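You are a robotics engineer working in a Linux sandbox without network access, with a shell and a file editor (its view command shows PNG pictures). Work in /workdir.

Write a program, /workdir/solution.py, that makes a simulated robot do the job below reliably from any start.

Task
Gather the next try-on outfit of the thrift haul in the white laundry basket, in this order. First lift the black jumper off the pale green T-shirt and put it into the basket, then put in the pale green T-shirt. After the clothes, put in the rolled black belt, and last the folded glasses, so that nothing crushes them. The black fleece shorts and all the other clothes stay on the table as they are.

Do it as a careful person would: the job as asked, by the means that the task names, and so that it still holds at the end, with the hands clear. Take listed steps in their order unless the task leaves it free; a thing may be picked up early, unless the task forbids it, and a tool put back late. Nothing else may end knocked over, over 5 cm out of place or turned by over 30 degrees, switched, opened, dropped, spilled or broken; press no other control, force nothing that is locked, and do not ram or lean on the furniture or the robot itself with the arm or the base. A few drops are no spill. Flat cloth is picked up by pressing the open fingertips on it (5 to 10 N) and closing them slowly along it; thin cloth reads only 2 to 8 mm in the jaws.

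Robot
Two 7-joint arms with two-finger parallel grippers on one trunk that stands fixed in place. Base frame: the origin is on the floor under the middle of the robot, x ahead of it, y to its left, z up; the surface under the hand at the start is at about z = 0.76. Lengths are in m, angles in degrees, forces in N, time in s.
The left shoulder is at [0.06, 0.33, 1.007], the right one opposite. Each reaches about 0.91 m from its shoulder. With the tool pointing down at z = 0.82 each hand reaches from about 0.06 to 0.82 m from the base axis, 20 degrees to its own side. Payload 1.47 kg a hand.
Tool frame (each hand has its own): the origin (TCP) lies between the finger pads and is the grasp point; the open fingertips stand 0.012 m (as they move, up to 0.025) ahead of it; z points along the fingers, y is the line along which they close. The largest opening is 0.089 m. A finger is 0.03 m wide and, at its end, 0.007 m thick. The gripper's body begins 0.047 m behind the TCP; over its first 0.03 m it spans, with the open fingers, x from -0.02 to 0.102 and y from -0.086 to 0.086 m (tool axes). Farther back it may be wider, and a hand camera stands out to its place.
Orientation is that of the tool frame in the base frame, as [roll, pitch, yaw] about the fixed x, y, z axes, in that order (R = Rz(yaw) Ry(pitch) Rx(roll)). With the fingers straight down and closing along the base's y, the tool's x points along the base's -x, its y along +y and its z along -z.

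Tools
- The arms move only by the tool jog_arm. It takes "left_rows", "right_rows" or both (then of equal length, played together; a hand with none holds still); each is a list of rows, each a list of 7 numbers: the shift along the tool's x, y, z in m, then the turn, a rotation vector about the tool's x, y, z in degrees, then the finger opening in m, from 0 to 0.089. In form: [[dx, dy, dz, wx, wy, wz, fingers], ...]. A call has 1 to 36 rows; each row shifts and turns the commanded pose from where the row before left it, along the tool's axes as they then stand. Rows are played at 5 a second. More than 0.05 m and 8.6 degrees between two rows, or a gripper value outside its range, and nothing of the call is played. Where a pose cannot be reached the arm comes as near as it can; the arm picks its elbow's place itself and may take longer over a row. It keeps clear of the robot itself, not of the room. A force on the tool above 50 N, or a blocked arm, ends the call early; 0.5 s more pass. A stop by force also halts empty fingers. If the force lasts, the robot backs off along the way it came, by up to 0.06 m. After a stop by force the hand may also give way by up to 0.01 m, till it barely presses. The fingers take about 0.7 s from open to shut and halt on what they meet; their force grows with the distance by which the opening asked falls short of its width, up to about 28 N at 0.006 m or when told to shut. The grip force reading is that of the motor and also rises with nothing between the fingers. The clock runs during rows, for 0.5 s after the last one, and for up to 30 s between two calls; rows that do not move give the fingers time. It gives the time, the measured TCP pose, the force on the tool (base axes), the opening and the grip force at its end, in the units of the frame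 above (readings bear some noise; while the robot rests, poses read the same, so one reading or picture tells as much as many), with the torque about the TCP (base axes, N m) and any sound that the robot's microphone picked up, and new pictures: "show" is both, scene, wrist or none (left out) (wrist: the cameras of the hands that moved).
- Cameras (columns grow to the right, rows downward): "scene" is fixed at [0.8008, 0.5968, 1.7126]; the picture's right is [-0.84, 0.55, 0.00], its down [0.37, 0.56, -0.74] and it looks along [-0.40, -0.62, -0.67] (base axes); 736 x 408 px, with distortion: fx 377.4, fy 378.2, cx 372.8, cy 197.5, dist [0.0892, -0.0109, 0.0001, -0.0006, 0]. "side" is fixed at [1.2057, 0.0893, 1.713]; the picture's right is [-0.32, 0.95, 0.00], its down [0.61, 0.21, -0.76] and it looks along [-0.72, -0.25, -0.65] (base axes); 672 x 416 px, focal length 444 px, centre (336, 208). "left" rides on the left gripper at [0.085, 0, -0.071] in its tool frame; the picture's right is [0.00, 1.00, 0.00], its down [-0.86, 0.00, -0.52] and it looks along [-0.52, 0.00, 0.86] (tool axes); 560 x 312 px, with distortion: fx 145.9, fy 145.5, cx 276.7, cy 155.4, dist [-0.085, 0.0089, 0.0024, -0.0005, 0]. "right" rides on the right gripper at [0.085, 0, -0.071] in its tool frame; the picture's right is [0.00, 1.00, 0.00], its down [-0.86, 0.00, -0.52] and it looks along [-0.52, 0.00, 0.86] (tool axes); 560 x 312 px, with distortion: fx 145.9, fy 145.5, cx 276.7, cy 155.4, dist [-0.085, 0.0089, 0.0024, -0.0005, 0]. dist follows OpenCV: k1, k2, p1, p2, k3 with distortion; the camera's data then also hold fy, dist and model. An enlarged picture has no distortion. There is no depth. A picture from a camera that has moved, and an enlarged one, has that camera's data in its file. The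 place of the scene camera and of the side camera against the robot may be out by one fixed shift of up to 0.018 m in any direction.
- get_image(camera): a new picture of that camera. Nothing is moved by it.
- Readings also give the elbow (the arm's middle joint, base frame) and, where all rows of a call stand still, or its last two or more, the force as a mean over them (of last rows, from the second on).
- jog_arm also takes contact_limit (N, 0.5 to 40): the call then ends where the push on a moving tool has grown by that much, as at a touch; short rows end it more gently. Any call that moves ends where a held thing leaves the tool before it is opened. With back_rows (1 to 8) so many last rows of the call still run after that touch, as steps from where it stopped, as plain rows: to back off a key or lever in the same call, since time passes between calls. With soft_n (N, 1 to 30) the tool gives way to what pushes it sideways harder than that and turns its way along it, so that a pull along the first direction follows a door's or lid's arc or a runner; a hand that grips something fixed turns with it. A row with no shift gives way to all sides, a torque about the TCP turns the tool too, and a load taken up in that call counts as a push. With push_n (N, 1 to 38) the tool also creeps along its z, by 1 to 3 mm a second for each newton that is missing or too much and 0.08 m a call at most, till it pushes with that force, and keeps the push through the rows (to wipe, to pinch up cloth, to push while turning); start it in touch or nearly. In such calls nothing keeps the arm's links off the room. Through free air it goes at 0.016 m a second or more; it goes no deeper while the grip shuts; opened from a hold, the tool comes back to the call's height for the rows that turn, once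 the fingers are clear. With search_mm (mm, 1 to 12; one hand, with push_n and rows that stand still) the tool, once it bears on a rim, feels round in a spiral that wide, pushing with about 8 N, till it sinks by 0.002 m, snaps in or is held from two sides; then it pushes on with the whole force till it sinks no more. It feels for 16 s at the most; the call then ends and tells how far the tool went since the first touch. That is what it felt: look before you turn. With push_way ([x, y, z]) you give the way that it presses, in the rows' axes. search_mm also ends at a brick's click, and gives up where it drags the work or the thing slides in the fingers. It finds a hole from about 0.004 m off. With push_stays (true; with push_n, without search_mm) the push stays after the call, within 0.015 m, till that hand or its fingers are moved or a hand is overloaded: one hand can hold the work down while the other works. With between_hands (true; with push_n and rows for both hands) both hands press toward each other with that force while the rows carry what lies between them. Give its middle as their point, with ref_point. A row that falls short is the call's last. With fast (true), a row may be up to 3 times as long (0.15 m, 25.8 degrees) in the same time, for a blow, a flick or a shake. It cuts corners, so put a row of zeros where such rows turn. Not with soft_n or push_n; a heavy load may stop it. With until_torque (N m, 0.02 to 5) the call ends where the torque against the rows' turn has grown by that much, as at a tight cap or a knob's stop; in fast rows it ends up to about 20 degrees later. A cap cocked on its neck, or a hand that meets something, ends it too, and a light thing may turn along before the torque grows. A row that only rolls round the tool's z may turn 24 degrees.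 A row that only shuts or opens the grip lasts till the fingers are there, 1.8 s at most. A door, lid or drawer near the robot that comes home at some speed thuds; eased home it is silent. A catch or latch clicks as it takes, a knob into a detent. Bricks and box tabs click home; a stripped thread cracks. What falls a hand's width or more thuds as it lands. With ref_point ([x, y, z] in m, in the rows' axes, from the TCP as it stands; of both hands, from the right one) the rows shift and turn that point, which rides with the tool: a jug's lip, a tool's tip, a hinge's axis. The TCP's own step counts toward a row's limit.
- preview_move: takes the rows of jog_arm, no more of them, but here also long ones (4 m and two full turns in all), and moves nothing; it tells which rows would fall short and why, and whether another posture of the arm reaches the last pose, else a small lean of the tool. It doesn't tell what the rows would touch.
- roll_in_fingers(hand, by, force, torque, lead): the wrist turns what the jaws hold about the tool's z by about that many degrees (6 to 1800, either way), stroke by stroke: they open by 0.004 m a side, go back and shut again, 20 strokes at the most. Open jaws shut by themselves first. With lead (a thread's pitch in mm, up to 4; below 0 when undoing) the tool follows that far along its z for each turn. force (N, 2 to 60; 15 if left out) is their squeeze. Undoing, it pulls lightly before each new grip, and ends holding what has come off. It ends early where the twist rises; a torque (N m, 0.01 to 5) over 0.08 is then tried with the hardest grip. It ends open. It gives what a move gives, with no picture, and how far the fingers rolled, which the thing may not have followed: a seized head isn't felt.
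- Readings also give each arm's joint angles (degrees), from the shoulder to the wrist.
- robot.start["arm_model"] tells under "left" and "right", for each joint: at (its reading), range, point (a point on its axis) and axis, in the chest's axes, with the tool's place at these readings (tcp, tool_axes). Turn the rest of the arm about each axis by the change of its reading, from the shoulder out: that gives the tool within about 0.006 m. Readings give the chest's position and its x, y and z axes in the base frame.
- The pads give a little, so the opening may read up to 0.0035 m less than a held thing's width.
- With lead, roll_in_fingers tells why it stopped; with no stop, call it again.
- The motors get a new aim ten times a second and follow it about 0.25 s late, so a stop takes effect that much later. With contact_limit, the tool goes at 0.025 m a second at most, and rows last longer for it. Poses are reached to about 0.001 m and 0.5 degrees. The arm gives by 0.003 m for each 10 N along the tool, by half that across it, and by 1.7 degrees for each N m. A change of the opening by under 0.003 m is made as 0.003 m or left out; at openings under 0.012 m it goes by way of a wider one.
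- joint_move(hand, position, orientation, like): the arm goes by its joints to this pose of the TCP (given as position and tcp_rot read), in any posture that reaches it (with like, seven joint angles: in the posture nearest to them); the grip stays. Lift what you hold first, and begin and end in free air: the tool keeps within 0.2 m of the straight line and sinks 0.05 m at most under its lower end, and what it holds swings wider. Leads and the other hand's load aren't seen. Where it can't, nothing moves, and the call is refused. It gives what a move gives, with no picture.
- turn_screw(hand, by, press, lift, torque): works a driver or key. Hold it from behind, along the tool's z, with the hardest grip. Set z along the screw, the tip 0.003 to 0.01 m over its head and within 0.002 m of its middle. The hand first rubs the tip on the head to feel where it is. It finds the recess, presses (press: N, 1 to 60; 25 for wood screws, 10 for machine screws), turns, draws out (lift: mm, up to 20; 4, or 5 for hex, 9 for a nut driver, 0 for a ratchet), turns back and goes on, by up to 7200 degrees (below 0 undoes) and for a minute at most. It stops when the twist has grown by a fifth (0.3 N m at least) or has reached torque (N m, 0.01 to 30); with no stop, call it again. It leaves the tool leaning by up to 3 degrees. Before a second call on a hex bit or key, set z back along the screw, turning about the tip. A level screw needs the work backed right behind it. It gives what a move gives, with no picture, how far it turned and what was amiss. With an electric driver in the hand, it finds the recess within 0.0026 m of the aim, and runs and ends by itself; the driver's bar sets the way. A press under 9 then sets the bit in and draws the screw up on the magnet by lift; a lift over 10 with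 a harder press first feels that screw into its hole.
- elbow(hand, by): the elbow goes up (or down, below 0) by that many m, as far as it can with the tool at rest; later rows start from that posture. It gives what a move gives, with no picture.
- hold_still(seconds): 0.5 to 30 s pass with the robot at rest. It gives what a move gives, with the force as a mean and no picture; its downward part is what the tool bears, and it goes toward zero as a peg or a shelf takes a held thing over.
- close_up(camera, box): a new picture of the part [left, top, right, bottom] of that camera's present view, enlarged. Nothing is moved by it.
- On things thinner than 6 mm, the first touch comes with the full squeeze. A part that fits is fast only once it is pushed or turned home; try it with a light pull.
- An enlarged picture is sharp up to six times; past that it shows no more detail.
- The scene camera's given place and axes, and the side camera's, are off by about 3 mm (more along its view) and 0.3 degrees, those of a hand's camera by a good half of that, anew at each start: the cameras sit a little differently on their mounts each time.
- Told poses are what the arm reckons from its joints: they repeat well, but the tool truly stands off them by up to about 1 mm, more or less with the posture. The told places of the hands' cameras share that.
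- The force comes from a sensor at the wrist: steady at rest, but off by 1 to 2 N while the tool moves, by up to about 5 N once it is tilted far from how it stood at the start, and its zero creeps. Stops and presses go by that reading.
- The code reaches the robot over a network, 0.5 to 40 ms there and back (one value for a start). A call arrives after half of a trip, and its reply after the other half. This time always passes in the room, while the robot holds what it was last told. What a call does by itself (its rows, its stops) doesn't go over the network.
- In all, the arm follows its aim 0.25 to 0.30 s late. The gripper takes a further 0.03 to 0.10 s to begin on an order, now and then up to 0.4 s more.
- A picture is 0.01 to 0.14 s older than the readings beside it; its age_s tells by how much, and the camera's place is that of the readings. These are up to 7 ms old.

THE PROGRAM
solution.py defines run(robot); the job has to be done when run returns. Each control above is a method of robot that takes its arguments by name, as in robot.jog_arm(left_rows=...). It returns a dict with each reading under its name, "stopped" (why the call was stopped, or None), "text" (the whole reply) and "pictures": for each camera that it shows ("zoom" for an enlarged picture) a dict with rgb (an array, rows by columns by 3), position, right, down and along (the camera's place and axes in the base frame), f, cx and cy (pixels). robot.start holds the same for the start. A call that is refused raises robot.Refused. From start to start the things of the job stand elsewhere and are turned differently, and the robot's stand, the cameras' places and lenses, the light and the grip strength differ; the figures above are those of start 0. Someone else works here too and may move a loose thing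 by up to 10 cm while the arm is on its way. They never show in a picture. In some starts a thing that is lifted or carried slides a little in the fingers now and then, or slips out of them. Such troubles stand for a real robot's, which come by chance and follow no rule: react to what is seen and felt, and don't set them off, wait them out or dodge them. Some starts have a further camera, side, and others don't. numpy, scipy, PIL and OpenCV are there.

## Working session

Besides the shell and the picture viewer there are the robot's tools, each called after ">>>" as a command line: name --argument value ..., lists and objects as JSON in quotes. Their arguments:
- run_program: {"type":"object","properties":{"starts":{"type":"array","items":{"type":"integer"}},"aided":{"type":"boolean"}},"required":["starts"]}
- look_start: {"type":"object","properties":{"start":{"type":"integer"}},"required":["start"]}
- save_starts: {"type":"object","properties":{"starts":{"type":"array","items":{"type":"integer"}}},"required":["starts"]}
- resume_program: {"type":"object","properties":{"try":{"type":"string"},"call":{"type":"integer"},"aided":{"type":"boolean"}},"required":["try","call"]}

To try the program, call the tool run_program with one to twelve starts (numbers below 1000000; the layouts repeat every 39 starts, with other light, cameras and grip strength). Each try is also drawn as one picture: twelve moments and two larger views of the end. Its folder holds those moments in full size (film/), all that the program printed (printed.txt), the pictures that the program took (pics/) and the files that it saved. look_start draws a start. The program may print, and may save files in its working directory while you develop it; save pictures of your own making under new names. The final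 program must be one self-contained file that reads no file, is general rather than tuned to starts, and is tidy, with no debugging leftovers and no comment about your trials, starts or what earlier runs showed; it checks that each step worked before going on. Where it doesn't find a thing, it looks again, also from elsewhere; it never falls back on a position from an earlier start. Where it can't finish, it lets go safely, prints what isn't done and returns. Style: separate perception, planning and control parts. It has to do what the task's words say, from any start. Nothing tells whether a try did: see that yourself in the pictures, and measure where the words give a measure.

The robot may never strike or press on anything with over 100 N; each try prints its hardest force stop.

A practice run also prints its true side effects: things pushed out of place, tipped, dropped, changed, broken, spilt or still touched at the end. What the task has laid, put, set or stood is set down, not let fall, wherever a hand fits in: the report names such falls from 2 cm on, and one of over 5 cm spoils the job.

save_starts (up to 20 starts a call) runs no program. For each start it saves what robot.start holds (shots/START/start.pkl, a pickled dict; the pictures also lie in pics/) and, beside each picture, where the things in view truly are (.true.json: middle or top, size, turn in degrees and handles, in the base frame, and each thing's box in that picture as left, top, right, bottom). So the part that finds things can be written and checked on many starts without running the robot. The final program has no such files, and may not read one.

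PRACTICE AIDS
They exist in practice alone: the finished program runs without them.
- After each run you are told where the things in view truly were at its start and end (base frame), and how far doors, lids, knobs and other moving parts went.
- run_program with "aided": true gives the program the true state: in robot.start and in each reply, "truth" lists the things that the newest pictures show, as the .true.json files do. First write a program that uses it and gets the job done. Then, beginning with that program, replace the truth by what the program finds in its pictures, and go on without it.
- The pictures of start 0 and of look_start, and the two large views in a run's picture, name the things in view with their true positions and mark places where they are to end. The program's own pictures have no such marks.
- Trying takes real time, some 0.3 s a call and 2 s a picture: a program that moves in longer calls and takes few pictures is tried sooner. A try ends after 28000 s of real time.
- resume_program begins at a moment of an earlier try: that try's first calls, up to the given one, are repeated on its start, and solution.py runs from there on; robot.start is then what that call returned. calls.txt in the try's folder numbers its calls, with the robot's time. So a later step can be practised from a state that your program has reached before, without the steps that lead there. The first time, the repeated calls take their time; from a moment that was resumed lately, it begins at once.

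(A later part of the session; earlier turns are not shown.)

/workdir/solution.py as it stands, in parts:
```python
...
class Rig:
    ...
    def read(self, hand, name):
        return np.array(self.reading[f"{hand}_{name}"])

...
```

```bash
cd /workdir && cat src/50_plan.py
```

```text
# ---------------------------------------------------------------------------
# Planning
# ---------------------------------------------------------------------------

HOVER_Z = Basket.RIM_Z + 0.11      # a hand with a small thing in it passes over the rim here
GRASP_Z = TABLE_Z + 0.029          # shut fingertips then stand just clear of the table
MAX_ROLL = 150.0
REST_JOINTS = {                    # an idle arm waits on its own side, with the basket in its camera
    "left": np.array([-25.0, -15.0, -29.0, 68.0, 15.0, 129.0, -17.0]),
    "right": np.array([0.0, -19.0, -63.0, 55.0, 2.0, 121.0, -36.0]),
}


@dataclass
class Grasp:
    """One way to take a small thing; the load's spheres are given in the base frame."""

    point: np.ndarray
    closing: float
    widths: tuple                # what the jaws may read once they hold it
    load: list
    cost: float = 0.0
    lead_in: np.ndarray = None   # for a close fit: the fingers come down this far off, then slide on


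@dataclass
class Plan:
    """Which hand takes a thing where, and where it lets go of it."""

    hand: str
    take: Stance
    put: Stance
    cost: float
    entry: Stance = None
    grasp: Grasp = None
    kind: str = "basket"         # or "relay" and "drag", after which the thing is still on the table


def shortfall(value, wanted, unit):
    """A cost that grows with the square of how far a value stays under the wanted one."""
    return (np.maximum(wanted - value, 0) / unit) ** 2


def cheapest(plans):
    return min((plan for plan in plans if plan), key=lambda plan: plan.cost, default=None)


def grasps_of_belt(belt):
    """The roll only just fits the jaws, best across the line of its buckle; they come down on its narrower back."""
    if belt.on_edge:
        return grasps_across(belt, 0.06, TABLE_Z + 0.045)
    load = [(at_height(belt.xy + along * heading(belt.angle), TABLE_Z + 0.02), radius)
            for along, radius in ((0.0, 0.045), (0.062, 0.022))]
    grasps = []
    for askew, cost in ((0.0, 0.0), (-4.0, 0.4), (4.0, 0.4), (-10.0, 2.5), (10.0, 2.5), (-26.0, 3.0), (26.0, 3.0)):
        back = -heading(belt.angle + askew)
        grasps.append(Grasp(at_height(belt.xy + 0.003 * back, TABLE_Z + 0.021), belt.angle + askew + 90.0,
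                            (0.074, 0.1), load, cost, at_height(0.039 * back, 0.0)))
    return grasps


def slide_onto_roll(width):
    """How far the jaws have to slide to the roll's middle, once their edges have met it at that opening."""
    return np.sqrt(max(0.044 ** 2 - (width / 2) ** 2, 0.0)) + 0.012


def grasps_of_glasses(glasses):
    return grasps_across(glasses, 0.07, GRASP_Z)


def grasps_across(thing, half_length, z):
    """A long thing is taken across its middle."""
    load = [(at_height(thing.xy + along * (half_length - 0.02) * heading(thing.angle), TABLE_Z + 0.02), 0.028)
            for along in (-1, 0, 1)]
    return [Grasp(at_height(thing.xy, z), thing.angle + 90.0 + askew, (0.015, 0.07), load, (askew / 8) ** 2)
            for askew in (0.0, -12.0, 12.0)]


class Planner:
    """Chooses the hand and its stances so that every link keeps clear of the basket."""

    MARGIN = 0.015

    def __init__(self, models, basket=None):
        self.models = models
        self.basket = basket
        self.heap_depths = 0.0     # for each of the basket's spots, how far it lies within the heap of clothes

    def joint_clearance(self, hand, joints, load=()):
        """Least gap to the basket for rows of joint angles; the load's spheres are in the tool frame."""
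        model = self.models[hand]
        gaps = np.full(len(joints), -1.0)
        valid = ~np.isnan(joints).any(axis=1)
        if valid.any():
            gap = (self.basket.gap(model.spheres(joints[valid])) - model.sphere_radius).min(axis=1)
            if len(load):
                tcp, tool = model.forward(joints[valid])
                for centre, radius in load:
                    gap = np.minimum(gap, self.basket.gap(tcp + tool @ centre) - radius)
            gaps[valid] = gap
        return gaps

    def clearance(self, hand, points, leans, rolls, load=()):
        return self.joint_clearance(hand, self.models[hand].upright_joints(points, leans, rolls).reshape(-1, 7), load)

    def way_clearance(self, hand, first, last, load=()):
        return self.clearance(hand, *self.models[hand].sweep(first, last, step=0.02), load).min()

    def column_clearance(self, hand, points, leans, rolls, load=()):
        """Least gap while the hand comes straight down to each of the points from above the rim."""
        model = self.models[hand]
        points = np.atleast_2d(points)
        leans, rolls = np.broadcast_to(leans, len(points)), np.broadcast_to(rolls, len(points))
        gaps = self.clearance(hand, points, leans, rolls, load)
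        for z in np.arange(points[:, 2].min() + 0.04, HOVER_Z, 0.04):
            live = gaps > 0
            above = at_height(points[live], np.maximum(z, points[live, 2]))
            gaps[live] = np.minimum(gaps[live], self.clearance(hand, above, model.fitting_lean(above, leans[live]),
                                                               rolls[live], load))
        return gaps

    def basket_spots(self):
        """Places within the basket, and how far each is from its mouth's edge."""
        spots = self.basket.to_base(np.mgrid[-0.18:0.181:0.015, -0.075:0.076:0.015].reshape(2, -1).T)
        return spots, -self.basket.outside(spots, Basket.MOUTH)

    def viewpoint(self, hand, target, z):
        """A stance at height z from which the hand's camera looks as steeply as it can at the target."""
        model = self.models[hand]
        angle, far, _ = model.polar(target)
        out, lean = (axis.ravel() for axis in np.meshgrid(np.arange(0.22, 0.72, 0.01), np.arange(0.0, 80.0, 2.0)))
        points = model.place(np.full_like(out, angle), out, z)
        s, c = np.sin(np.radians(lean)), np.cos(np.radians(lean))
        slant = np.degrees(np.arctan2(far - out + 0.071 * s - 0.085 * c, z + 0.071 * c + 0.085 * s - target[2]))
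        cost = (slant / 15) ** 2 + ((slant - lean + 12) / 4) ** 2 + (lean / 60) ** 2
        cost[np.abs(model.fitting_lean(points, lean) - lean) > 0.01] = np.inf
        best = np.argmin(cost)
        return Stance(points[best], lean[best], 0.0)

    def garment(self, pinches, hang):
        """The cheapest plan that pinches a garment, lifts it over the rim and lowers it into the basket."""
        plans = []
        for hand in HANDS:
            take, laying = self._pinch(hand, pinches), self.laying(hand, hang)
            if take and laying:
                plans.append(Plan(hand, take[0], laying[1], take[1] + laying[2], entry=laying[0]))
        return cheapest(plans)

    def _pinch(self, hand, pinches):
        model, options = self.models[hand], []
        for pinch in pinches:
            least = float(model.fitting_lean(pinch.point))
            wished = wrapped(model.roll_for(pinch.point, pinch.closing), 180.0)
            for lean, roll in itertools.product((least, least + 8), (wished, 0.0, -45.0, 45.0, 90.0, -90.0)):
                uneven = abs(lean * np.sin(np.radians(roll)))
                askew = abs(wrapped(roll - wished, 180.0))
                if abs(lean) < 36 and uneven < 4 and askew <= pinch.leeway:
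                    options.append((*pinch.point, lean, roll, pinch.cost + (lean / 16) ** 2 + (askew / 70) ** 2))
        if not options:
            return None
        options = np.array(options)
        points, leans, rolls, cost = options[:, :3], options[:, 3], options[:, 4], options[:, 5]
        gaps = self.column_clearance(hand, at_height(points, np.where(points[:, 2] > Basket.RIM_Z, HOVER_Z, points[:, 2])),
                                     leans, rolls)
        cost = np.where(gaps > self.MARGIN, cost + shortfall(gaps, 0.04, 0.025), np.inf)
        best = np.argmin(cost)
        return (Stance(points[best], leans[best], rolls[best]), cost[best]) if np.isfinite(cost[best]) else None

    def laying(self, hand, hang):
        """The high stance over the basket, the low one within it, and their cost, for a garment that long."""
        model = self.models[hand]
        spots, depth = self.basket_spots()
        off_middle = np.linalg.norm(spots - self.basket.centre, axis=1)
        wanted = Basket.RIM_Z + hang
        tops = np.minimum(model.ceiling(at_height(spots, 0.0)), wanted + 0.06)
        entry_cost = shortfall(tops, wanted, 0.05) + shortfall(depth, 0.16, 0.05) + (off_middle / 0.4) ** 2
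        first = np.argmin(entry_cost)
        if tops[first] < wanted - 0.15:
            return None
        entry = model.stance(at_height(spots[first], tops[first]))
        points = at_height(spots, Basket.FLOOR_Z + 0.09)
        leans = model.fitting_lean(points)
        options = []
        for roll in (0.0, -45.0, 45.0):
            gaps = self.column_clearance(hand, points, leans, roll)
            cost = (shortfall(depth, 0.17, 0.04) + (off_middle / 0.15) ** 2 + (leans / 30) ** 2 + (roll / 120) ** 2
                    + shortfall(gaps, 0.035, 0.02))
            options += [(cost[i], Stance(points[i], leans[i], roll)) for i in np.flatnonzero(gaps > self.MARGIN)]
        if not options:
            return None
        cost, put = min(options, key=lambda option: option[0])
        return entry, put, entry_cost[first] + cost

    def small_thing(self, thing, grasps, taken, free_table, failed=()):
        """The cheapest plan for a belt or glasses: into the basket, or else to a better place on the table."""
        takes = [(hand, *take) for hand in HANDS for take in self._takes(hand, grasps, failed)]
        best = cheapest(self.setting(*take, taken) for take in takes)
        if best and best.cost < 5:
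            return best
        relays = [self.relay(*take, free_table) for take in takes if take[0] == "left" or not best]
        return cheapest([best, *relays, *(self._drag(hand, thing, free_table) for hand in HANDS)])

    def _takes(self, hand, grasps, failed):
        """The best stance for each of the two ways round that the jaws can stand, with its grasp and its cost."""
        model, takes = self.models[hand], []
        for flip in (0.0, 180.0):
            options = []
            for grasp, wish in itertools.product(grasps, (0.0, 10.0, 20.0, 30.0)):
                lean = float(model.fitting_lean(grasp.point, wish))
                roll = model.roll_for(grasp.point, grasp.closing + flip)
                uneven = abs(lean * np.sin(np.radians(roll))) / (8.0 if grasp.lead_in is None else 2.5)
                if abs(roll) < MAX_ROLL and abs(lean) < 31 and uneven < 1:
                    start = grasp.point if grasp.lead_in is None else grasp.point + grasp.lead_in
                    gap = self.column_clearance(hand, [grasp.point, start], lean, roll).min()
                    repeats = sum(plan.hand == hand and abs(plan.take.roll - roll) < 8
                                  and distance(plan.take.point, grasp.point) < 0.03 for plan in failed)
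                    cost = grasp.cost + (lean / 10) ** 2 + 4 * uneven ** 2 + (roll / 200) ** 2 + 2 * repeats
                    if gap > self.MARGIN:
                        options.append((Stance(grasp.point, lean, roll), grasp, cost + shortfall(gap, 0.04, 0.02)))
            takes += sorted(options, key=lambda option: option[2])[:1]
        return takes

    def follow(self, plan, old, new, turn):
        """Fits a plan to a thing that lies a little otherwise: at new instead of old, and turned."""
        def carried(point):
            return at_height(new, 0.0) + turn_z(turn) @ (point - at_height(old, 0.0))

        model, take, grasp = self.models[plan.hand], plan.take, plan.grasp
        if grasp is None:
            plan.take = Stance(take.point + at_height(new - old, 0.0), take.lean, take.roll)
            return
        plan.grasp = Grasp(carried(grasp.point), grasp.closing + turn, grasp.widths,
                           [(carried(centre), radius) for centre, radius in grasp.load], grasp.cost,
                           None if grasp.lead_in is None else turn_z(turn) @ grasp.lead_in)
        roll = take.roll + wrapped(model.roll_for(plan.grasp.point, plan.grasp.closing) - take.roll, 180.0)
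        plan.take = model.stance(plan.grasp.point, take.lean, roll)

    def load_in_tool(self, hand, take, grasp):
        tool = self.models[hand].orientation(take.point, take.lean, take.roll)
        return [(tool.T @ (centre - take.point), radius) for centre, radius in grasp.load]

    def setting(self, hand, take, grasp, take_cost, taken):
        """The plan that sets a held thing down in the basket: level, low, and apart from what was set there before."""
        model = self.models[hand]
        load = self.load_in_tool(hand, take, grasp)
        spots, _ = self.basket_spots()
        points = at_height(spots, Basket.FLOOR_Z + take.point[2] - TABLE_Z)
        apart = np.min([np.linalg.norm(spots - spot, axis=1) for spot in taken] or [np.ones(len(spots))], axis=0)
        leans = model.fitting_lean(points, take.lean)
        on_heap = 1.5 * np.clip((self.heap_depths + 0.045) / 0.1, 0, 1) + np.zeros(len(spots))
        options = []
        for roll in np.append(np.arange(-135.0, 136.0, 45.0), take.roll):
            tilt = np.abs(leans * np.exp(1j * np.radians(roll)) - take.lean * np.exp(1j * np.radians(take.roll)))
            usable = np.flatnonzero((tilt < 15) & (apart > 0.11))
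            if not len(usable):
                continue
            gaps = self.column_clearance(hand, points[usable], leans[usable], roll, load)
            cost = (take_cost + (tilt[usable] / 8) ** 2 + shortfall(gaps, 0.04, 0.02) + ((roll - take.roll) / 400) ** 2
                    + shortfall(apart[usable], 0.16, 0.04) + self._crowding(points[usable], taken))
            liking = np.where(gaps > self.MARGIN, cost + on_heap[usable] + shortfall(gaps, 0.035, 0.01), np.inf)
            i = np.argmin(liking)
            if np.isfinite(liking[i]):
                put = Stance(points[usable[i]], leans[usable[i]], roll)
                options.append((liking[i], Plan(hand, take, put, cost[i], grasp=grasp)))
        return min(options, key=lambda option: option[0])[1] if options else None

    def _crowding(self, points, taken):
        """The first small thing leaves the basket's left part, which both hands reach, to the second."""
        if taken:
            return (np.linalg.norm(points[:, :2] - self.basket.centre, axis=1) / 0.4) ** 2
        from_left = self.models["left"].polar(points)[1] - self.models["left"].polar(at_height(self.basket.centre, 0.0))[1]
        return shortfall(from_left, 0.05, 0.15)

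    def lifting_place(self, hand, lifted, put, load, free_table):
        """A stance over free table from which the way into the basket is short; the hand gets to it low down."""
        model = self.models[hand]
        starts, end = np.column_stack(model.polar(at_height(free_table, 0.0))), np.array(model.polar(put.point))
        ways = model.place(*np.moveaxis(np.linspace(starts, end, 40), -1, 0))[..., :2]
        exposed = self.basket.outside(ways[1:], Basket.MOUTH) > -0.07
        costs = ((np.linalg.norm(np.diff(ways, axis=0), axis=-1) * exposed).sum(axis=0)
                 + shortfall(self.basket.outside(free_table, Basket.RIM), 0.15, 0.1))
        for xy in free_table[np.argsort(costs)[:240:3]]:
            stance = model.stance(at_height(xy, lifted.point[2]), lifted.lean, lifted.roll)
            if (abs(stance.lean - lifted.lean) < 8
                    and self.column_clearance(hand, stance.point, stance.lean, stance.roll, load)[0] > 0.03
                    and self.way_clearance(hand, lifted, stance, load) > self.MARGIN):
                return stance
        return None

    def relay(self, hand, take, grasp, take_cost, free_table):
        """The plan that sets a thing on a free part of the table, turned so that the other hand takes it well."""
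        if not len(free_table):
            return None
        giver, taker = self.models[hand], self.models[OTHER[hand]]
        points = at_height(free_table, GRASP_Z)
        leans, taker_leans = giver.fitting_lean(points, take.lean), taker.fitting_lean(points)
        rolls = np.array([wrapped(giver.roll_for(p, taker.polar(p)[0] + 90.0), 180.0) for p in points])
        tilt = np.abs(leans * np.exp(1j * np.radians(rolls)) - take.lean * np.exp(1j * np.radians(take.roll)))
        gaps = np.minimum(self.column_clearance(hand, points, leans, rolls, self.load_in_tool(hand, take, grasp)),
                          self.column_clearance(OTHER[hand], points, taker_leans, 0.0))
        cost = (take_cost + 4 + (tilt / 8) ** 2 + (taker_leans / 8) ** 2 + shortfall(gaps, 0.06, 0.03)
                + shortfall(-taker.polar(points)[1], -0.6, 0.15))
        cost[(gaps < self.MARGIN + 0.005) | (tilt > 15) | (np.abs(taker_leans) > 15)] = np.inf
        i = np.argmin(cost)
        if not np.isfinite(cost[i]):
            return None
        return Plan(hand, take, Stance(points[i], leans[i], rolls[i]), cost[i], grasp=grasp, kind="relay")

    def _drag(self, hand, thing, free_table):
        """The plan that draws a thing out from under the basket's rim with the shut fingers on its top."""
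        roomy = free_table[self.basket.outside(free_table, Basket.RIM) > 0.19]
        if not len(roomy) or self.basket.outside(thing.xy, Basket.RIM) > 0.16:
            return None
        way = min(roomy - thing.xy, key=np.linalg.norm)
        way *= min(1.0, 0.14 / np.linalg.norm(way))
        model, plans = self.models[hand], []
        for wish, roll, off in itertools.product((0.0, 10.0, 20.0, 30.0), np.arange(-135.0, 136.0, 45.0), (0.005, 0.02)):
            tip = at_height(thing.xy + off * way / np.linalg.norm(way), BELT_TOP)
            lean = float(model.fitting_lean(tip, wish))
            start = tip - 0.025 * model.orientation(tip, lean, roll)[:, 2]
            end = model.stance(start + at_height(way, 0.0), lean, roll)
            gap = self.column_clearance(hand, [start, end.point], [lean, end.lean], roll).min()
            if gap > self.MARGIN and abs(end.lean - lean) < 5:
                cost = 7 + (lean / 20) ** 2 + (roll / 200) ** 2 + 20 * off + shortfall(gap, 0.04, 0.02)
                plans.append(Plan(hand, Stance(start, lean, roll), end, cost, kind="drag"))
        return cheapest(plans)
```

```bash
cd /workdir && cat src/60_control.py
```

```text
# ---------------------------------------------------------------------------
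# Control
# ---------------------------------------------------------------------------

class Trouble(Exception):
    """A step did not work; the job looks again and tries anew."""


class Slipped(Trouble):
    """What the hand held is no longer in it."""


class Rig:
    """The link to the robot: its newest readings and its cameras."""

    def __init__(self, robot):
        self.robot = robot
        self.reading = robot.start
        self.models = {hand: ArmModel(hand, robot.start) for hand in HANDS}
        self.cameras = [name for name in (*HANDS, "scene", "side") if name in robot.start["pictures"]]

    def act(self, tool, **arguments):
        self.reading = getattr(self.robot, tool)(**arguments)
        return self.reading["stopped"]

    def read(self, hand, name):
        return np.array(self.reading[f"{hand}_{name}"])

    def tool(self, hand):
        return Rotation.from_euler("xyz", self.read(hand, "tcp_rot"), degrees=True).as_matrix()

    def _view(self, camera, picture):
        view = View(picture, on_hand=camera in HANDS)
        for hand, model in self.models.items():
            shown = model.sphere_link < (5 if hand == camera else 7)
            view.hide_spheres(model.spheres(self.read(hand, "joint angles"))[0][shown], model.sphere_radius[shown] + 0.008)
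            if hand == camera:
                view.hide_gripper(self.read(hand, "position"), self.tool(hand), float(self.read(hand, "opening")))
        return view

    def first_views(self):
        return {camera: self._view(camera, self.robot.start["pictures"][camera]) for camera in self.cameras}

    def view(self, camera):
        return self._view(camera, self.robot.get_image(camera=camera)["pictures"][camera])

    def all_views(self):
        return {camera: self.view(camera) for camera in self.cameras}

    def sharp_views(self, camera, centre, radius, strips):
        """A whole picture, then enlarged strips that cover a circle on the table."""
        whole = self.view(camera)
        circle = at_height(np.asarray(centre) + radius * heading(np.arange(0, 360, 15)), TABLE_Z + 0.02)
        pixels = np.clip(whole.project(circle)[0], 0, whole.size)
        (left, top), (right, bottom) = pixels.min(axis=0), pixels.max(axis=0)
        height = max((bottom - top) / strips + 4, 0.8 * (right - left) * whole.size[1] / whole.size[0], 56)
        size = np.minimum(height * whole.size / whole.size[1], whole.size)
        views = [whole]
        for row in top + (bottom - top) * (np.arange(strips) + 0.5) / strips:
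            corner = np.clip(np.array([(left + right) / 2, row]) - size / 2, 0, whole.size - size)
            reply = self.robot.close_up(camera=camera, box=[int(edge) for edge in (*corner, *(corner + size))])
            views.append(self._view(camera, reply["pictures"]["zoom"]))
        return views


class Arm:
    """Moves one arm through stances and works its gripper."""

    def __init__(self, rig, hand):
        self.rig, self.model, self.hand = rig, rig.models[hand], hand
        self.opening = WIDE_OPEN
        self.empty_below = None       # while holding: the width under which the jaws count as empty
        self.stance = None
        self._note_stance()

    @property
    def point(self):
        return self.rig.read(self.hand, "position")

    @property
    def tool(self):
        return self.rig.tool(self.hand)

    @property
    def joints(self):
        return self.rig.read(self.hand, "joint angles")

    @property
    def width(self):
        return float(self.rig.read(self.hand, "opening"))

    @property
    def holding(self):
        return self.empty_below is not None

    def _play(self, rows, **options):
        """Plays rows; tells why they were stopped, if they were."""
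        stopped = None
        for part in np.array_split(np.asarray(rows, float), -(-len(rows) // 36)):
            stopped = self.rig.act("jog_arm", **{f"{self.hand}_rows": part.tolist()}, **options)
            if stopped:
                break
        return stopped

    def _rows(self, stance, step, turn):
        point, tool, rows = self.point, self.tool, []
        for aim, lean, roll in zip(*self.model.sweep(self.stance, stance, step, turn)):
            aim_tool = self.model.orientation(aim, lean, roll)
            rotation = Rotation.from_matrix(tool.T @ aim_tool).as_rotvec(degrees=True)
            parts = int(max(np.linalg.norm(aim - point) / 0.049, np.linalg.norm(rotation) / 8.5)) + 1
            shift = (aim - point) / parts
            for _ in range(parts):
                rows.append([*(tool.T @ shift), *(rotation / parts), self.opening])
                tool = tool @ Rotation.from_rotvec(rotation / parts, degrees=True).as_matrix()
            point = aim
        return rows

    def _note_stance(self):
        """Takes the stance from the readings, after a move that did not end where it was aimed."""
        level = turn_z(-self.model.polar(self.point)[0]) @ self.tool
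        lean = np.degrees(np.arctan2(level[0, 2], -level[2, 2]))
        closing = (turn_y(lean) @ level)[:, 1]
        roll = OWN_SIDE[self.hand] * (bearing(closing) - 90.0) - 180.0
        self.stance = Stance(self.point, float(lean), float(self.joints[6] + wrapped(roll - self.joints[6])))

    def _arrive(self, stance, stopped, may_touch=False):
        """Checks that the hand still holds what it held, and that it is where it was sent."""
        missed = np.linalg.norm(self.point - stance.point) > 0.025
        self.stance = stance
        if stopped or missed:
            if self.holding:
                self.rig.act("hold_still", seconds=0.8)
            self._note_stance()
        if self.holding and self.width < self.empty_below:
            self.empty_below = None
            raise Slipped(f"the {self.hand} hand is empty")
        if missed and not (stopped and may_touch):
            raise Trouble(f"the {self.hand} hand did not get where it was sent ({stopped or 'it fell short'})")

    def glide(self, stance, step=0.04):
        """Goes to a stance on a way round the shoulder."""
        self._arrive(stance, self._play(self._rows(stance, step, 7.0)))

    def feel(self, stance, force):
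        """Goes slowly toward a stance; tells whether it met that force on the way."""
        stopped = self._play(self._rows(stance, 0.005, 1.5), contact_limit=force)
        self._arrive(stance, stopped, may_touch=True)
        return bool(stopped)

    def at_height(self, z):
        return self.model.stance(at_height(self.stance.point, z), self.stance.lean, self.stance.roll)

    def rise(self, z, step=0.04):
        self.glide(self.at_height(z), step)

    def feel_down(self, z, force):
        return self.feel(self.at_height(z), force)

    def shift(self, offset, step=0.01):
        self.glide(self.model.stance(self.stance.point + offset, self.stance.lean, self.stance.roll), step)

    def draw(self, stance, force):
        """Goes along the table while pressing down with that force."""
        level = Stance(at_height(stance.point, self.point[2]), stance.lean, stance.roll)
        rows = [[0.0] * 6 + [self.opening]] * 5 + self._rows(level, 0.006, 2.0)
        self._play(rows, push_n=force, push_way=(self.tool.T @ -UP).tolist())
        self._note_stance()

    def swing_to_joints(self, joints):
        """Goes by the joints through free air; tells whether the robot accepted that."""
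        tcp, tool = self.model.forward(joints)
        try:
            stopped = self.rig.act("joint_move", hand=self.hand, position=tcp[0].tolist(), like=list(map(float, joints)),
                                   orientation=Rotation.from_matrix(tool[0]).as_euler("xyz", degrees=True).tolist())
        except self.rig.robot.Refused:
            return False
        self._note_stance()
        self._arrive(Stance(tcp[0], self.stance.lean, self.stance.roll), stopped)
        return True

    def swing(self, stance):
        """Goes by the joints to the elbow-up posture; the last stretch toward a straight elbow is glided."""
        bent = self.model.drawn_in(stance)
        joints = self.model.upright_joints(bent.point, bent.lean, bent.roll)
        if np.isnan(joints).any() or not self.swing_to_joints(joints):
            return False
        self.stance = bent
        if bent is not stance:
            self.glide(stance)
        return True

    def straighten(self):
        """Brings the elbow back up where gliding has let it drift aside."""
        upright = self.model.upright_joints(self.stance.point, self.stance.lean, self.stance.roll)
        drift = np.linalg.norm(self.model.spheres(self.joints) - self.model.spheres(upright), axis=-1).max()
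        if drift > 0.02 and not self.swing(self.stance):
            self.rig.act("elbow", hand=self.hand, by=0.2)

    def set_jaws(self, opening, rows=1):
        openings = np.linspace(min(self.width, WIDE_OPEN), opening, rows + 1)[1:].clip(0, WIDE_OPEN)
        self.opening, self.empty_below = opening, None
        self._play([[0.0] * 6 + [each] for each in openings])

    def grip(self, least, most):
        """Shuts the jaws on a thing and checks that they hold something of a fitting width."""
        self.set_jaws(0.0, rows=2)
        self._hold(least, most)

    def pinch_cloth(self, force):
        """Presses the open fingertips on cloth and draws them together along it."""
        openings = [WIDE_OPEN] * 4 + list(np.linspace(0.08, 0.0, 9)) + [0.0]
        self.opening = 0.0
        self._play([[0.0] * 6 + [each] for each in openings], push_n=force, push_way=(self.tool.T @ -UP).tolist())
        self.stance = Stance(self.point, self.stance.lean, self.stance.roll)
        self._hold(0.0012, 0.06)

    def _hold(self, least, most):
        if not least < self.width < most:
            raise Trouble(f"the {self.hand} jaws shut to {self.width:.3f} m")
        self.empty_below = min(least, 0.008)
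```

```bash
cd /workdir && cat src/70_job.py
```

```text
# ---------------------------------------------------------------------------
# The job
# ---------------------------------------------------------------------------

@dataclass
class Garment:
    name: str
    colour: str
    find: object       # (view, basket) -> pinches
    hang: float        # how far it may hang under the fingers
    press: float


@dataclass
class Item:
    name: str
    find: object       # (views, centre, half, basket) -> sightings
    grasps: object     # sighting -> grasps
    period: float      # the turn after which it looks the same
    settle: float      # the force with which it is bedded on the clothes


class Moved(Trouble):
    """A thing is no longer where the plan has it; a sighting tells where it is, if that was seen well."""

    def __init__(self, message, sighting=None):
        super().__init__(message)
        self.sighting = sighting


class Missing(Moved):
    """A thing that was sighted from afar does not show from close by."""


class Hunt:
    """What the attempts at one small thing have shown so far."""

    def __init__(self):
        self.place = None          # where it was last
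        self.sighting = None       # a sighting that makes a new search needless
        self.false_leads = []      # places that have come to nothing
        self.failed = []           # plans that have not worked
        self.may_be_in = False     # whether it has slipped close to the basket's mouth

    def doubts(self, thing):
        return sum(distance(thing.xy, lead) < 0.04 for lead in self.false_leads)


class Job:
    """Takes the four steps in their order; each looks, acts, checks, and tries anew where it failed."""

    ATTEMPTS = 16
    LOOK_Z = TABLE_Z + 0.17
    LAST_LOOK_Z = TABLE_Z + 0.075
    TABLE_PARTS = (("left", (0.42, 0.14)), ("right", (0.40, -0.05)), ("left", (0.36, 0.36)),
                   ("left", (0.66, 0.20)), ("right", (0.62, -0.30)), ("right", (0.34, -0.50)))

    def __init__(self, robot):
        self.rig = Rig(robot)
        self.arms = {hand: Arm(self.rig, hand) for hand in HANDS}
        self.planner = Planner(self.rig.models)
        self.pile = Pile()
        self.first_views = self.rig.first_views()
        self.watch = None
        self.free_table = np.empty((0, 2))
        self.taken = []            # where small things lie in the basket, in the basket's own axes

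    @property
    def basket(self):
        return self.planner.basket

    def run(self):
        """Does the steps in their order; gives the names of the things that are not in the basket."""
        steps = [(self.gather_garment, Garment("black jumper", "black", self.pile.jumper, 0.55, 9.0)),
                 (self.gather_garment, Garment("pale green T-shirt", "green", self.pile.t_shirt, 0.45, 8.0)),
                 (self.gather_item, Item("rolled belt", find_belts, grasps_of_belt, 360.0, 5.0)),
                 (self.gather_item, Item("folded glasses", find_glasses, grasps_of_glasses, 180.0, 3.0))]
        done = 0
        try:
            if self.locate_basket():
                while done < len(steps) and steps[done][0](steps[done][1]):
                    done += 1
        except (Trouble, self.rig.robot.Refused) as trouble:
            print(f"Had to stop: {trouble}")
        self.clear_hands()
        return [thing.name for _, thing in steps[done:]]

    # -- travelling -----------------------------------------------------------

    def clear_rim(self, arm):
        if arm.point[2] < HOVER_Z - 0.01:
            arm.rise(HOVER_Z)

    def travel(self, arm, stance, load=()):
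        """Rises over the rim, then goes over to a stance that is itself above the rim."""
        self.clear_rim(arm)
        goal = arm.model.upright_joints(stance.point, stance.lean, stance.roll)
        if np.abs(goal - arm.joints).max() < 1.5:
            return
        way = np.linspace(arm.joints, goal, 25)
        too_near = self.basket and self.planner.joint_clearance(arm.hand, way, load).min() < Planner.MARGIN
        if too_near or not arm.swing(stance):
            arm.glide(stance)
            arm.straighten()

    def hover(self, arm, stance, load=()):
        self.travel(arm, arm.model.stance(at_height(stance.point, HOVER_Z), stance.lean, stance.roll), load)

    def rest(self, hand):
        arm = self.arms[hand]
        self.clear_rim(arm)
        if np.abs(arm.joints - REST_JOINTS[hand]).max() > 8 and not arm.swing_to_joints(REST_JOINTS[hand]):
            arm.glide(arm.model.stance(arm.model.forward(REST_JOINTS[hand])[0][0], 20.0, 0.0))

    def take_turn(self, hand):
        """Sends the other hand out of the way and gives the one whose turn it is."""
        self.rest(OTHER[hand])
        return self.arms[hand]

    def look_at(self, hand, xy, z=TABLE_Z, height=1.34):
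        self.travel(self.take_turn(hand), self.planner.viewpoint(hand, at_height(xy, z), height))

    def let_go(self, arm, home=None):
        """Sets down what a hand still holds, where it came from if that can be reached, and lifts the open hand."""
        try:
            if arm.holding and home is not None and distance(arm.point, home.point) > 0.03:
                self.hover(arm, home)
        except Trouble:
            pass
        try:
            if arm.holding:
                arm.feel_down(TABLE_Z + 0.015, 4.0)
        except Trouble:
            pass
        arm.set_jaws(WIDE_OPEN, rows=2)
        self.clear_rim(arm)

    def clear_hands(self):
        for hand in sorted(HANDS, key=lambda each: self.arms[each].point[2]):
            try:
                if self.arms[hand].opening < WIDE_OPEN:
                    self.let_go(self.arms[hand])
                self.clear_rim(self.arms[hand])
            except (Trouble, self.rig.robot.Refused) as trouble:
                print(f"The {hand} hand could not be taken clear: {trouble}")

    # -- the basket -----------------------------------------------------------

    def locate_basket(self):
        """Finds the basket, from other places if need be, and then takes its exact place from right above it."""
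        views = self.first_views
        for hand, xy in (("right", (0.5, -0.35)), ("right", (0.5, -0.65)), ("left", (0.55, 0.1)), (None, None)):
            basket, fit = find_basket(list(views.values()), np.array([0.55, -0.2]), 0.6)
            if fit > 0.45:
                self.planner.basket = basket
                self.look_at("right", basket.centre, Basket.RIM_Z, 1.40)
                views = self.rig.all_views()
                basket, fit = find_basket([views["right"]], basket.centre, 0.15)
                if fit > 0.5:
                    self.planner.basket, self.watch = basket, BasketWatch(basket, views)
                    return True
            if hand:
                self.look_at(hand, xy, Basket.RIM_Z, 1.42)
                views = self.rig.all_views()
        return False

    def watch_basket(self):
        """Tells whether the basket has been moved, and takes note of its new place."""
        for camera in self.watch.seen_as:
            basket = self.watch.place(camera, self.rig.view(camera), self.basket.centre)
            if basket:
                moved = distance(basket.centre, self.basket.centre) > 0.008 or abs(basket.yaw - self.basket.yaw) > 2.5
                if moved:
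                    self.planner.basket = basket
                return moved
        return False

    # -- the clothes ----------------------------------------------------------

    def gather_garment(self, garment):
        pinches = garment.find(self.first_views["left"], self.basket) if self.pile.place is None else []
        for _ in range(self.ATTEMPTS):
            pinches = pinches or self.search_garment(garment)
            plan = self.planner.garment(pinches, garment.hang)
            if plan is None:
                return False
            arm, pinches = self.take_turn(plan.hand), []
            try:
                self.pinch_up(arm, plan, garment)
            except Trouble:
                self.let_go(arm)
                if plan.take.point[2] < Basket.RIM_Z:
                    continue
            try:
                if arm.holding:
                    self.lay_in_basket(arm, plan, garment)
            except Trouble:
                self.let_go(arm, plan.take)
            inside, pinches = self.inspect_basket(plan.hand, garment)
            if inside and not pinches:
                return True
        return False

    def search_garment(self, garment):
        known = [] if self.pile.place is None else [("left", self.pile.place - [0.08, 0.0])]
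        for hand, xy in known + list(self.TABLE_PARTS):
            self.look_at(hand, xy)
            pinches = garment.find(self.rig.view(hand), self.basket)
            if pinches:
                return pinches
        return []

    def pinch_up(self, arm, plan, garment):
        take = plan.take
        on_rim = take.point[2] > Basket.RIM_Z
        self.hover(arm, take)
        if not on_rim and not covers(self.rig.view(arm.hand), take.point, garment.colour):
            self.pile.forget_if_untouched()
            raise Moved(f"the {garment.name} is not under the hand")
        arm.glide(Stance(take.point + 0.06 * UP, take.lean, take.roll))
        if not arm.feel_down(Basket.RIM_Z - 0.01 if on_rim else TABLE_Z + 0.004, 3.0):
            raise Trouble("the fingertips felt nothing")
        self.pile.touched = True
        arm.pinch_cloth(5.0 if on_rim else garment.press)
        arm.rise(arm.point[2] + 0.12, step=0.02)

    def lay_in_basket(self, arm, plan, garment):
        model, entry, put = arm.model, plan.entry, plan.put
        arm.rise(min(max(TABLE_Z + garment.hang + 0.05, arm.point[2]), model.ceiling(arm.point)), step=0.03)
        angle, out, _ = model.polar(arm.point)
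        arm.glide(model.stance(model.place(angle, min(out, model.polar(entry.point)[1]), entry.point[2])), step=0.03)
        if garment.colour == "black" and self.pile.t_shirt_gone(self.rig.all_views().values(), self.basket):
            raise Trouble("the T-shirt has come up with the jumper")
        if self.watch_basket():
            entry, put = self.laying(arm, garment)
        arm.glide(entry, step=0.03)
        arm.glide(model.stance(at_height(put.point, HOVER_Z + 0.04), put.lean, put.roll), step=0.03)
        arm.straighten()
        if self.watch_basket():
            entry, put = self.laying(arm, garment)
            arm.glide(entry, step=0.03)
            arm.glide(model.stance(at_height(put.point, HOVER_Z + 0.04), put.lean, put.roll), step=0.03)
        arm.glide(model.stance(at_height(put.point, Basket.RIM_Z - 0.07), put.lean, put.roll), step=0.03)
        arm.feel(put, 4.0)
        arm.set_jaws(WIDE_OPEN)
        self.clear_rim(arm)

    def laying(self, arm, garment):
        laying = self.planner.laying(arm.hand, garment.hang)
        if laying is None:
            raise Moved("the basket is out of this hand's reach")
        return laying[:2]

    def inspect_basket(self, hand, garment):
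        """Whether a garment shows in the basket, and pinches on what of it lies over the rim."""
        self.look_at(hand, self.basket.centre, Basket.RIM_Z - 0.05, 1.38)
        self.watch_basket()
        view = self.rig.view(hand)
        self.planner.heap_depths = depths_in_heap(view, self.basket, self.planner.basket_spots()[0])
        area, over_rim = cloth_in_basket(view, self.basket, garment.colour)
        return area > 0.008, over_rim

    # -- the belt and the glasses ---------------------------------------------

    def gather_item(self, item):
        hunt = Hunt()
        for _ in range(self.ATTEMPTS):
            thing = hunt.sighting or self.search_item(item, hunt)
            if thing is None and (hunt.may_be_in or not hunt.false_leads):
                return hunt.may_be_in
            if thing is None:
                hunt.false_leads = []
            elif self.attempt_item(item, thing, hunt):
                return True
        return False

    def attempt_item(self, item, thing, hunt):
        """Takes a sighted thing into the basket, or to a better place on the table; tells whether it is in."""
        hunt.place, hunt.sighting, hunt.may_be_in = thing.xy, None, False
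        plan = self.planner.small_thing(thing, item.grasps(thing), self.taken_places(), self.free_table, hunt.failed)
        if plan is None:
            hunt.false_leads.append(thing.xy)
            return False
        arm = self.take_turn(plan.hand)
        try:
            self.home_in(arm, plan, item, thing)
            if plan.kind == "drag":
                self.drag(arm, plan)
            else:
                self.pick_up(arm, plan)
                plan = self.set_down(arm, plan, item)
            hunt.place, is_in = plan.put.point[:2], plan.kind == "basket"
        except Trouble as trouble:
            is_in = self.note_trouble(trouble, arm, plan, hunt)
            self.let_go(arm, plan.take)
        if is_in:
            self.taken.append(self.basket.to_local(hunt.place))
        return is_in

    def note_trouble(self, trouble, arm, plan, hunt):
        """Notes what a failed attempt means for the next; tells whether the thing was left within the basket."""
        beyond_mouth = np.inf if arm.holding else self.basket.outside(arm.point, Basket.MOUTH)
        hunt.may_be_in = beyond_mouth < 0.08
        if isinstance(trouble, Slipped) or hunt.may_be_in:
            hunt.place = arm.point[:2]
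        if isinstance(trouble, Missing):
            hunt.false_leads.append(hunt.place)
        if isinstance(trouble, Moved):
            hunt.sighting = trouble.sighting
        if not isinstance(trouble, Slipped):
            hunt.failed.append(plan)
        return beyond_mouth < 0 and arm.point[2] < HOVER_Z - 0.03

    def taken_places(self):
        return [self.basket.to_base(local) for local in self.taken]

    def search_item(self, item, hunt):
        """Looks where the thing was last, then at one part of the table after the other."""
        place = hunt.place
        known = [] if place is None else [(hand, place) for hand in (HANDS if place[1] > -0.1 else HANDS[::-1])]
        for hand, xy in known[:1] + list(self.TABLE_PARTS[:1]) + known[1:] + list(self.TABLE_PARTS[1:]):
            self.look_at(hand, xy)
            self.watch_basket()
            views = self.rig.sharp_views(hand, xy, 0.40, 2)
            thing = min(item.find(views, xy, 0.45, self.basket), key=hunt.doubts, default=None)
            if thing and hunt.doubts(thing) < 2:
                self.free_table = free_places(views[0], np.vstack([self.pile.outline, thing.xy]), self.basket)
                return thing
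        return None

    def home_in(self, arm, plan, item, thing):
        """Comes down over a thing in two stages, and fits the plan to where it lies."""
        self.hover(arm, plan.take)
        planned = thing.xy
        for z in (self.LOOK_Z, self.LAST_LOOK_Z, self.LAST_LOOK_Z, self.LAST_LOOK_Z):
            high = z == self.LOOK_Z
            aim = plan.take.point + (0.0 if plan.grasp is None or plan.grasp.lead_in is None else plan.grasp.lead_in)
            arm.glide(arm.model.stance(at_height(aim, z + 0.04 * thing.on_edge), plan.take.lean, plan.take.roll), 0.03)
            views = self.rig.sharp_views(arm.hand, thing.xy, 0.12, 1) if high else [self.rig.view(arm.hand)]
            fresh = min(item.find(views, thing.xy, 0.22, self.basket), key=lambda each: distance(each.xy, thing.xy),
                        default=None)
            if fresh is None:
                raise (Missing if high else Moved)(f"the {item.name} is not under the hand")
            turn = wrapped(fresh.angle - thing.angle, item.period) if high else 0.0
            if distance(fresh.xy, planned) > 0.03 or abs(turn) > 30 or fresh.on_edge != thing.on_edge:
                trusted = high and distance(fresh.xy, planned) < 0.03
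                raise Moved(f"the {item.name} lies otherwise than planned", fresh if trusted else None)
            settled = not high and distance(fresh.xy, thing.xy) < 0.004
            self.planner.follow(plan, thing.xy, fresh.xy, turn)
            thing = Sighting(fresh.xy, thing.angle + turn, on_edge=thing.on_edge)
            if settled:
                return
        raise Moved(f"the {item.name} does not lie still")

    def drag(self, arm, plan):
        arm.set_jaws(0.02)
        if not arm.feel(Stance(plan.take.point - 0.02 * UP, plan.take.lean, plan.take.roll), 2.5):
            raise Trouble("the fingertips felt nothing")
        arm.draw(plan.put, 5.0)
        arm.rise(arm.point[2] + 0.05, step=0.015)
        self.let_go(arm)

    def pick_up(self, arm, plan):
        take, lead_in = plan.take, plan.grasp.lead_in
        first = take if lead_in is None else Stance(take.point + lead_in, take.lean, take.roll)
        arm.glide(Stance(at_height(first.point, arm.point[2]), take.lean, take.roll), step=0.01)
        if arm.feel(first, 3.0) and arm.point[2] > take.point[2] + 0.008:
            raise Trouble("a finger came down on the thing")
        if lead_in is not None:
            arm.set_jaws(0.062, rows=4)
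            slide = -lead_in / np.linalg.norm(lead_in) * slide_onto_roll(arm.width)
            arm.set_jaws(WIDE_OPEN)
            arm.shift(slide, step=0.006)
        arm.grip(*plan.grasp.widths)
        arm.rise(arm.point[2] + 0.07, step=0.015)

    def carry(self, arm, plan):
        """Brings a held thing over its place: low over the table as far as that goes, and high only over the rim."""
        load = self.planner.load_in_tool(arm.hand, plan.take, plan.grasp)
        put, is_low = plan.put, arm.point[2] < TABLE_Z + 0.12
        if plan.kind == "relay":
            above = Stance(at_height(put.point, plan.take.point[2] + 0.07), put.lean, put.roll)
            if not is_low or self.planner.way_clearance(arm.hand, arm.stance, above, load) < 2 * Planner.MARGIN:
                self.hover(arm, put, load)
            arm.glide(above, step=0.02)
            return
        if is_low and self.basket.outside(arm.point, Basket.MOUTH) > 0:
            beside = self.planner.lifting_place(arm.hand, arm.stance, put, load, self.free_table)
            if beside:
                arm.glide(beside, step=0.02)
        self.hover(arm, put, load)

    def set_down(self, arm, plan, item):
        """Carries a thing over, beds it down and frees the fingers; gives the plan that it came to follow."""
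        for _ in range(3):
            self.carry(arm, plan)
            if plan.kind == "basket" and self.watch_basket():
                plan = self.replan(plan)
                continue
            put = plan.put
            if plan.kind == "basket":
                arm.glide(arm.model.stance(at_height(put.point, Basket.RIM_Z + 0.02), put.lean, put.roll), step=0.03)
            if not arm.feel(Stance(at_height(put.point, TABLE_Z + 0.012), put.lean, put.roll), item.settle):
                raise Trouble("nothing took the weight")
            if plan.kind == "basket" and self.watch_basket():
                plan = self.replan(plan)
                continue
            self.release(arm, plan)
            return plan
        raise Moved("the basket does not stand still")

    def replan(self, plan):
        held = (plan.hand, plan.take, plan.grasp, 0.0)
        plan = self.planner.setting(*held, self.taken_places()) or self.planner.relay(*held, self.free_table)
        if plan is None:
            raise Moved("the basket is out of this hand's reach")
        return plan

    def release(self, arm, plan):
        """Opens the jaws and draws them off the thing; a squeeze above it shows whether it has stayed behind."""
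        low, held = arm.stance, arm.width
        for _ in range(3):
            arm.set_jaws(min(held + 0.03, WIDE_OPEN), rows=3)
            if plan.grasp.lead_in is not None:
                tool_at_take = arm.model.orientation(plan.take.point, plan.take.lean, plan.take.roll)
                arm.shift(0.5 * arm.tool @ tool_at_take.T @ plan.grasp.lead_in + 0.004 * UP, step=0.006)
            arm.rise(arm.point[2] + 0.075, step=0.012)
            arm.set_jaws(held - 0.015)
            if arm.width < held - 0.008:
                arm.opening = WIDE_OPEN
                self.clear_rim(arm)
                return
            arm.feel(low, 4.0)
        raise Trouble("the thing does not leave the jaws")


def run(robot):
    left_out = Job(robot).run()
    print("Not in the basket: " + ", ".join(left_out) + "." if left_out else "All four things are in the basket.")
```

```bash
cd /workdir && cat src/*.py dev/spy.py dev/trace.py > solution.py && python -c "import ast;ast.parse(open('solution.py').read())"; cat dev/spy.py dev/trace.py | head -120
```

```text
import json
class Spy:
    """dev only: logs every call, with the truth where given"""
    def __init__(self, robot):
        self._r = robot; self.start = robot.start; self.Refused = robot.Refused; self.n = 0
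        self.truth = {t['name']: t for t in robot.start.get('truth', [])}
        self.f = open('calls.jsonl', 'w'); self.logf = open('log.txt', 'w')
    def log(self, *a): print(self.n, *a, file=self.logf, flush=True)
    def __getattr__(self, name):
        def call(**k):
            self.n += 1
            try: r = getattr(self._r, name)(**k)
            except self.Refused as e:
                self.log('REFUSED', name, str(e)[:200]); raise
            for t in r.get('truth', []): self.truth[t['name']] = t
            d = {a: b for a, b in r.items() if a not in ('pictures', 'text')}
            d.update(n=self.n, tool=name, args={a: b for a, b in k.items() if 'rows' not in a})
            print(json.dumps(d, default=lambda o: np.asarray(o).tolist()), file=self.f, flush=True)
            if r.get('stopped') and 'changed by as much' not in r['stopped']: self.log('STOPPED', r['stopped'])
            for a in r:
                if 'reach' in a or 'sound' in a or 'short' in a: self.log('NOTE', a, r[a])
            return r
        return call


# ---- dev tracing ----
import functools, time as _time
def _short(x):
    if isinstance(x, (float, np.floating)): return '%.3f' % x
    if isinstance(x, np.ndarray): return str(np.round(x, 3).tolist()) if x.size < 5 else 'arr%d' % len(x)
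    if isinstance(x, Stance): return '(%s l%.0f r%.0f)' % (_short(x.point), x.lean, x.roll)
    if isinstance(x, Plan): return 'Plan(%s %s %s->%s c%.1f)' % (x.hand, x.kind, _short(x.take), _short(x.put), x.cost)
    if isinstance(x, Sighting): return 'S(%s %.0f s%.2f%s)' % (_short(x.xy), x.angle, x.score, ' EDGE' * x.on_edge)
    if isinstance(x, Basket): return 'B(%s %.1f)' % (_short(x.centre), x.yaw)
    if isinstance(x, Pinch): return 'P(%s %.0f)' % (_short(x.point), x.closing)
    if isinstance(x, (list, tuple)): return '[' + ' '.join(_short(y) for y in x[:3]) + (' ..%d' % len(x) if len(x) > 3 else '') + ']'
    return str(x)
SPY = []
def _traced(owner, name, after=None):
    f = owner[name] if isinstance(owner, dict) else getattr(owner, name)
    @functools.wraps(f)
    def g(*a, **k):
        try: r = f(*a, **k)
        except Trouble as e:
            SPY[0].log('!!', name, type(e).__name__, e); raise
        SPY[0].log(name, _short(r) if r is not None else '', after(*a) if after else ''); return r
    if isinstance(owner, dict): owner[name] = g
    else: setattr(owner, name, g)
def _arm(a, *r): return '%s %s w%.4f F%.1f t%.0f' % (a.hand[0], _short(a.point), a.width, a.rig.read(a.hand, 'wrist_force')[2], a.rig.reading['clock'])
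def _tr(n):
    t = SPY[0].truth.get(n)
    return '' if t is None else 'T(%s %s tilt %s)' % (t['centre'], t.get('yaw'), t.get('tilt'))
for _n in ('cloth_in_basket', 'covers', 'free_places'): _traced(globals(), _n)
_traced(globals(), 'find_belts', lambda *a: _tr('rolled belt')); _traced(globals(), 'find_glasses', lambda *a: _tr('folded glasses'))
for _n in ('jumper', 't_shirt', 't_shirt_gone'): _traced(Pile, _n)
for _n in ('garment', 'small_thing'): _traced(Planner, _n)
for _n in ('feel', 'grip', 'pinch_cloth', 'set_jaws', 'draw'): _traced(Arm, _n, _arm)
for _n in ('pinch_up', 'lay_in_basket', 'home_in', 'pick_up', 'drag', 'let_go'): _traced(Job, _n, lambda j, a, *r: _arm(a))
_traced(BasketWatch, 'place'); _traced(Job, 'locate_basket', lambda j: _short(j.basket) + _tr('laundry basket'))
_traced(Job, 'set_down', lambda j, a, p, it: _tr(it.name))
for _n in ('gather_garment', 'gather_item'): _traced(Job, _n, lambda j, it: it.name)
_run = run
def run(robot):
    SPY.append(Spy(robot)); _run(SPY[0])
```

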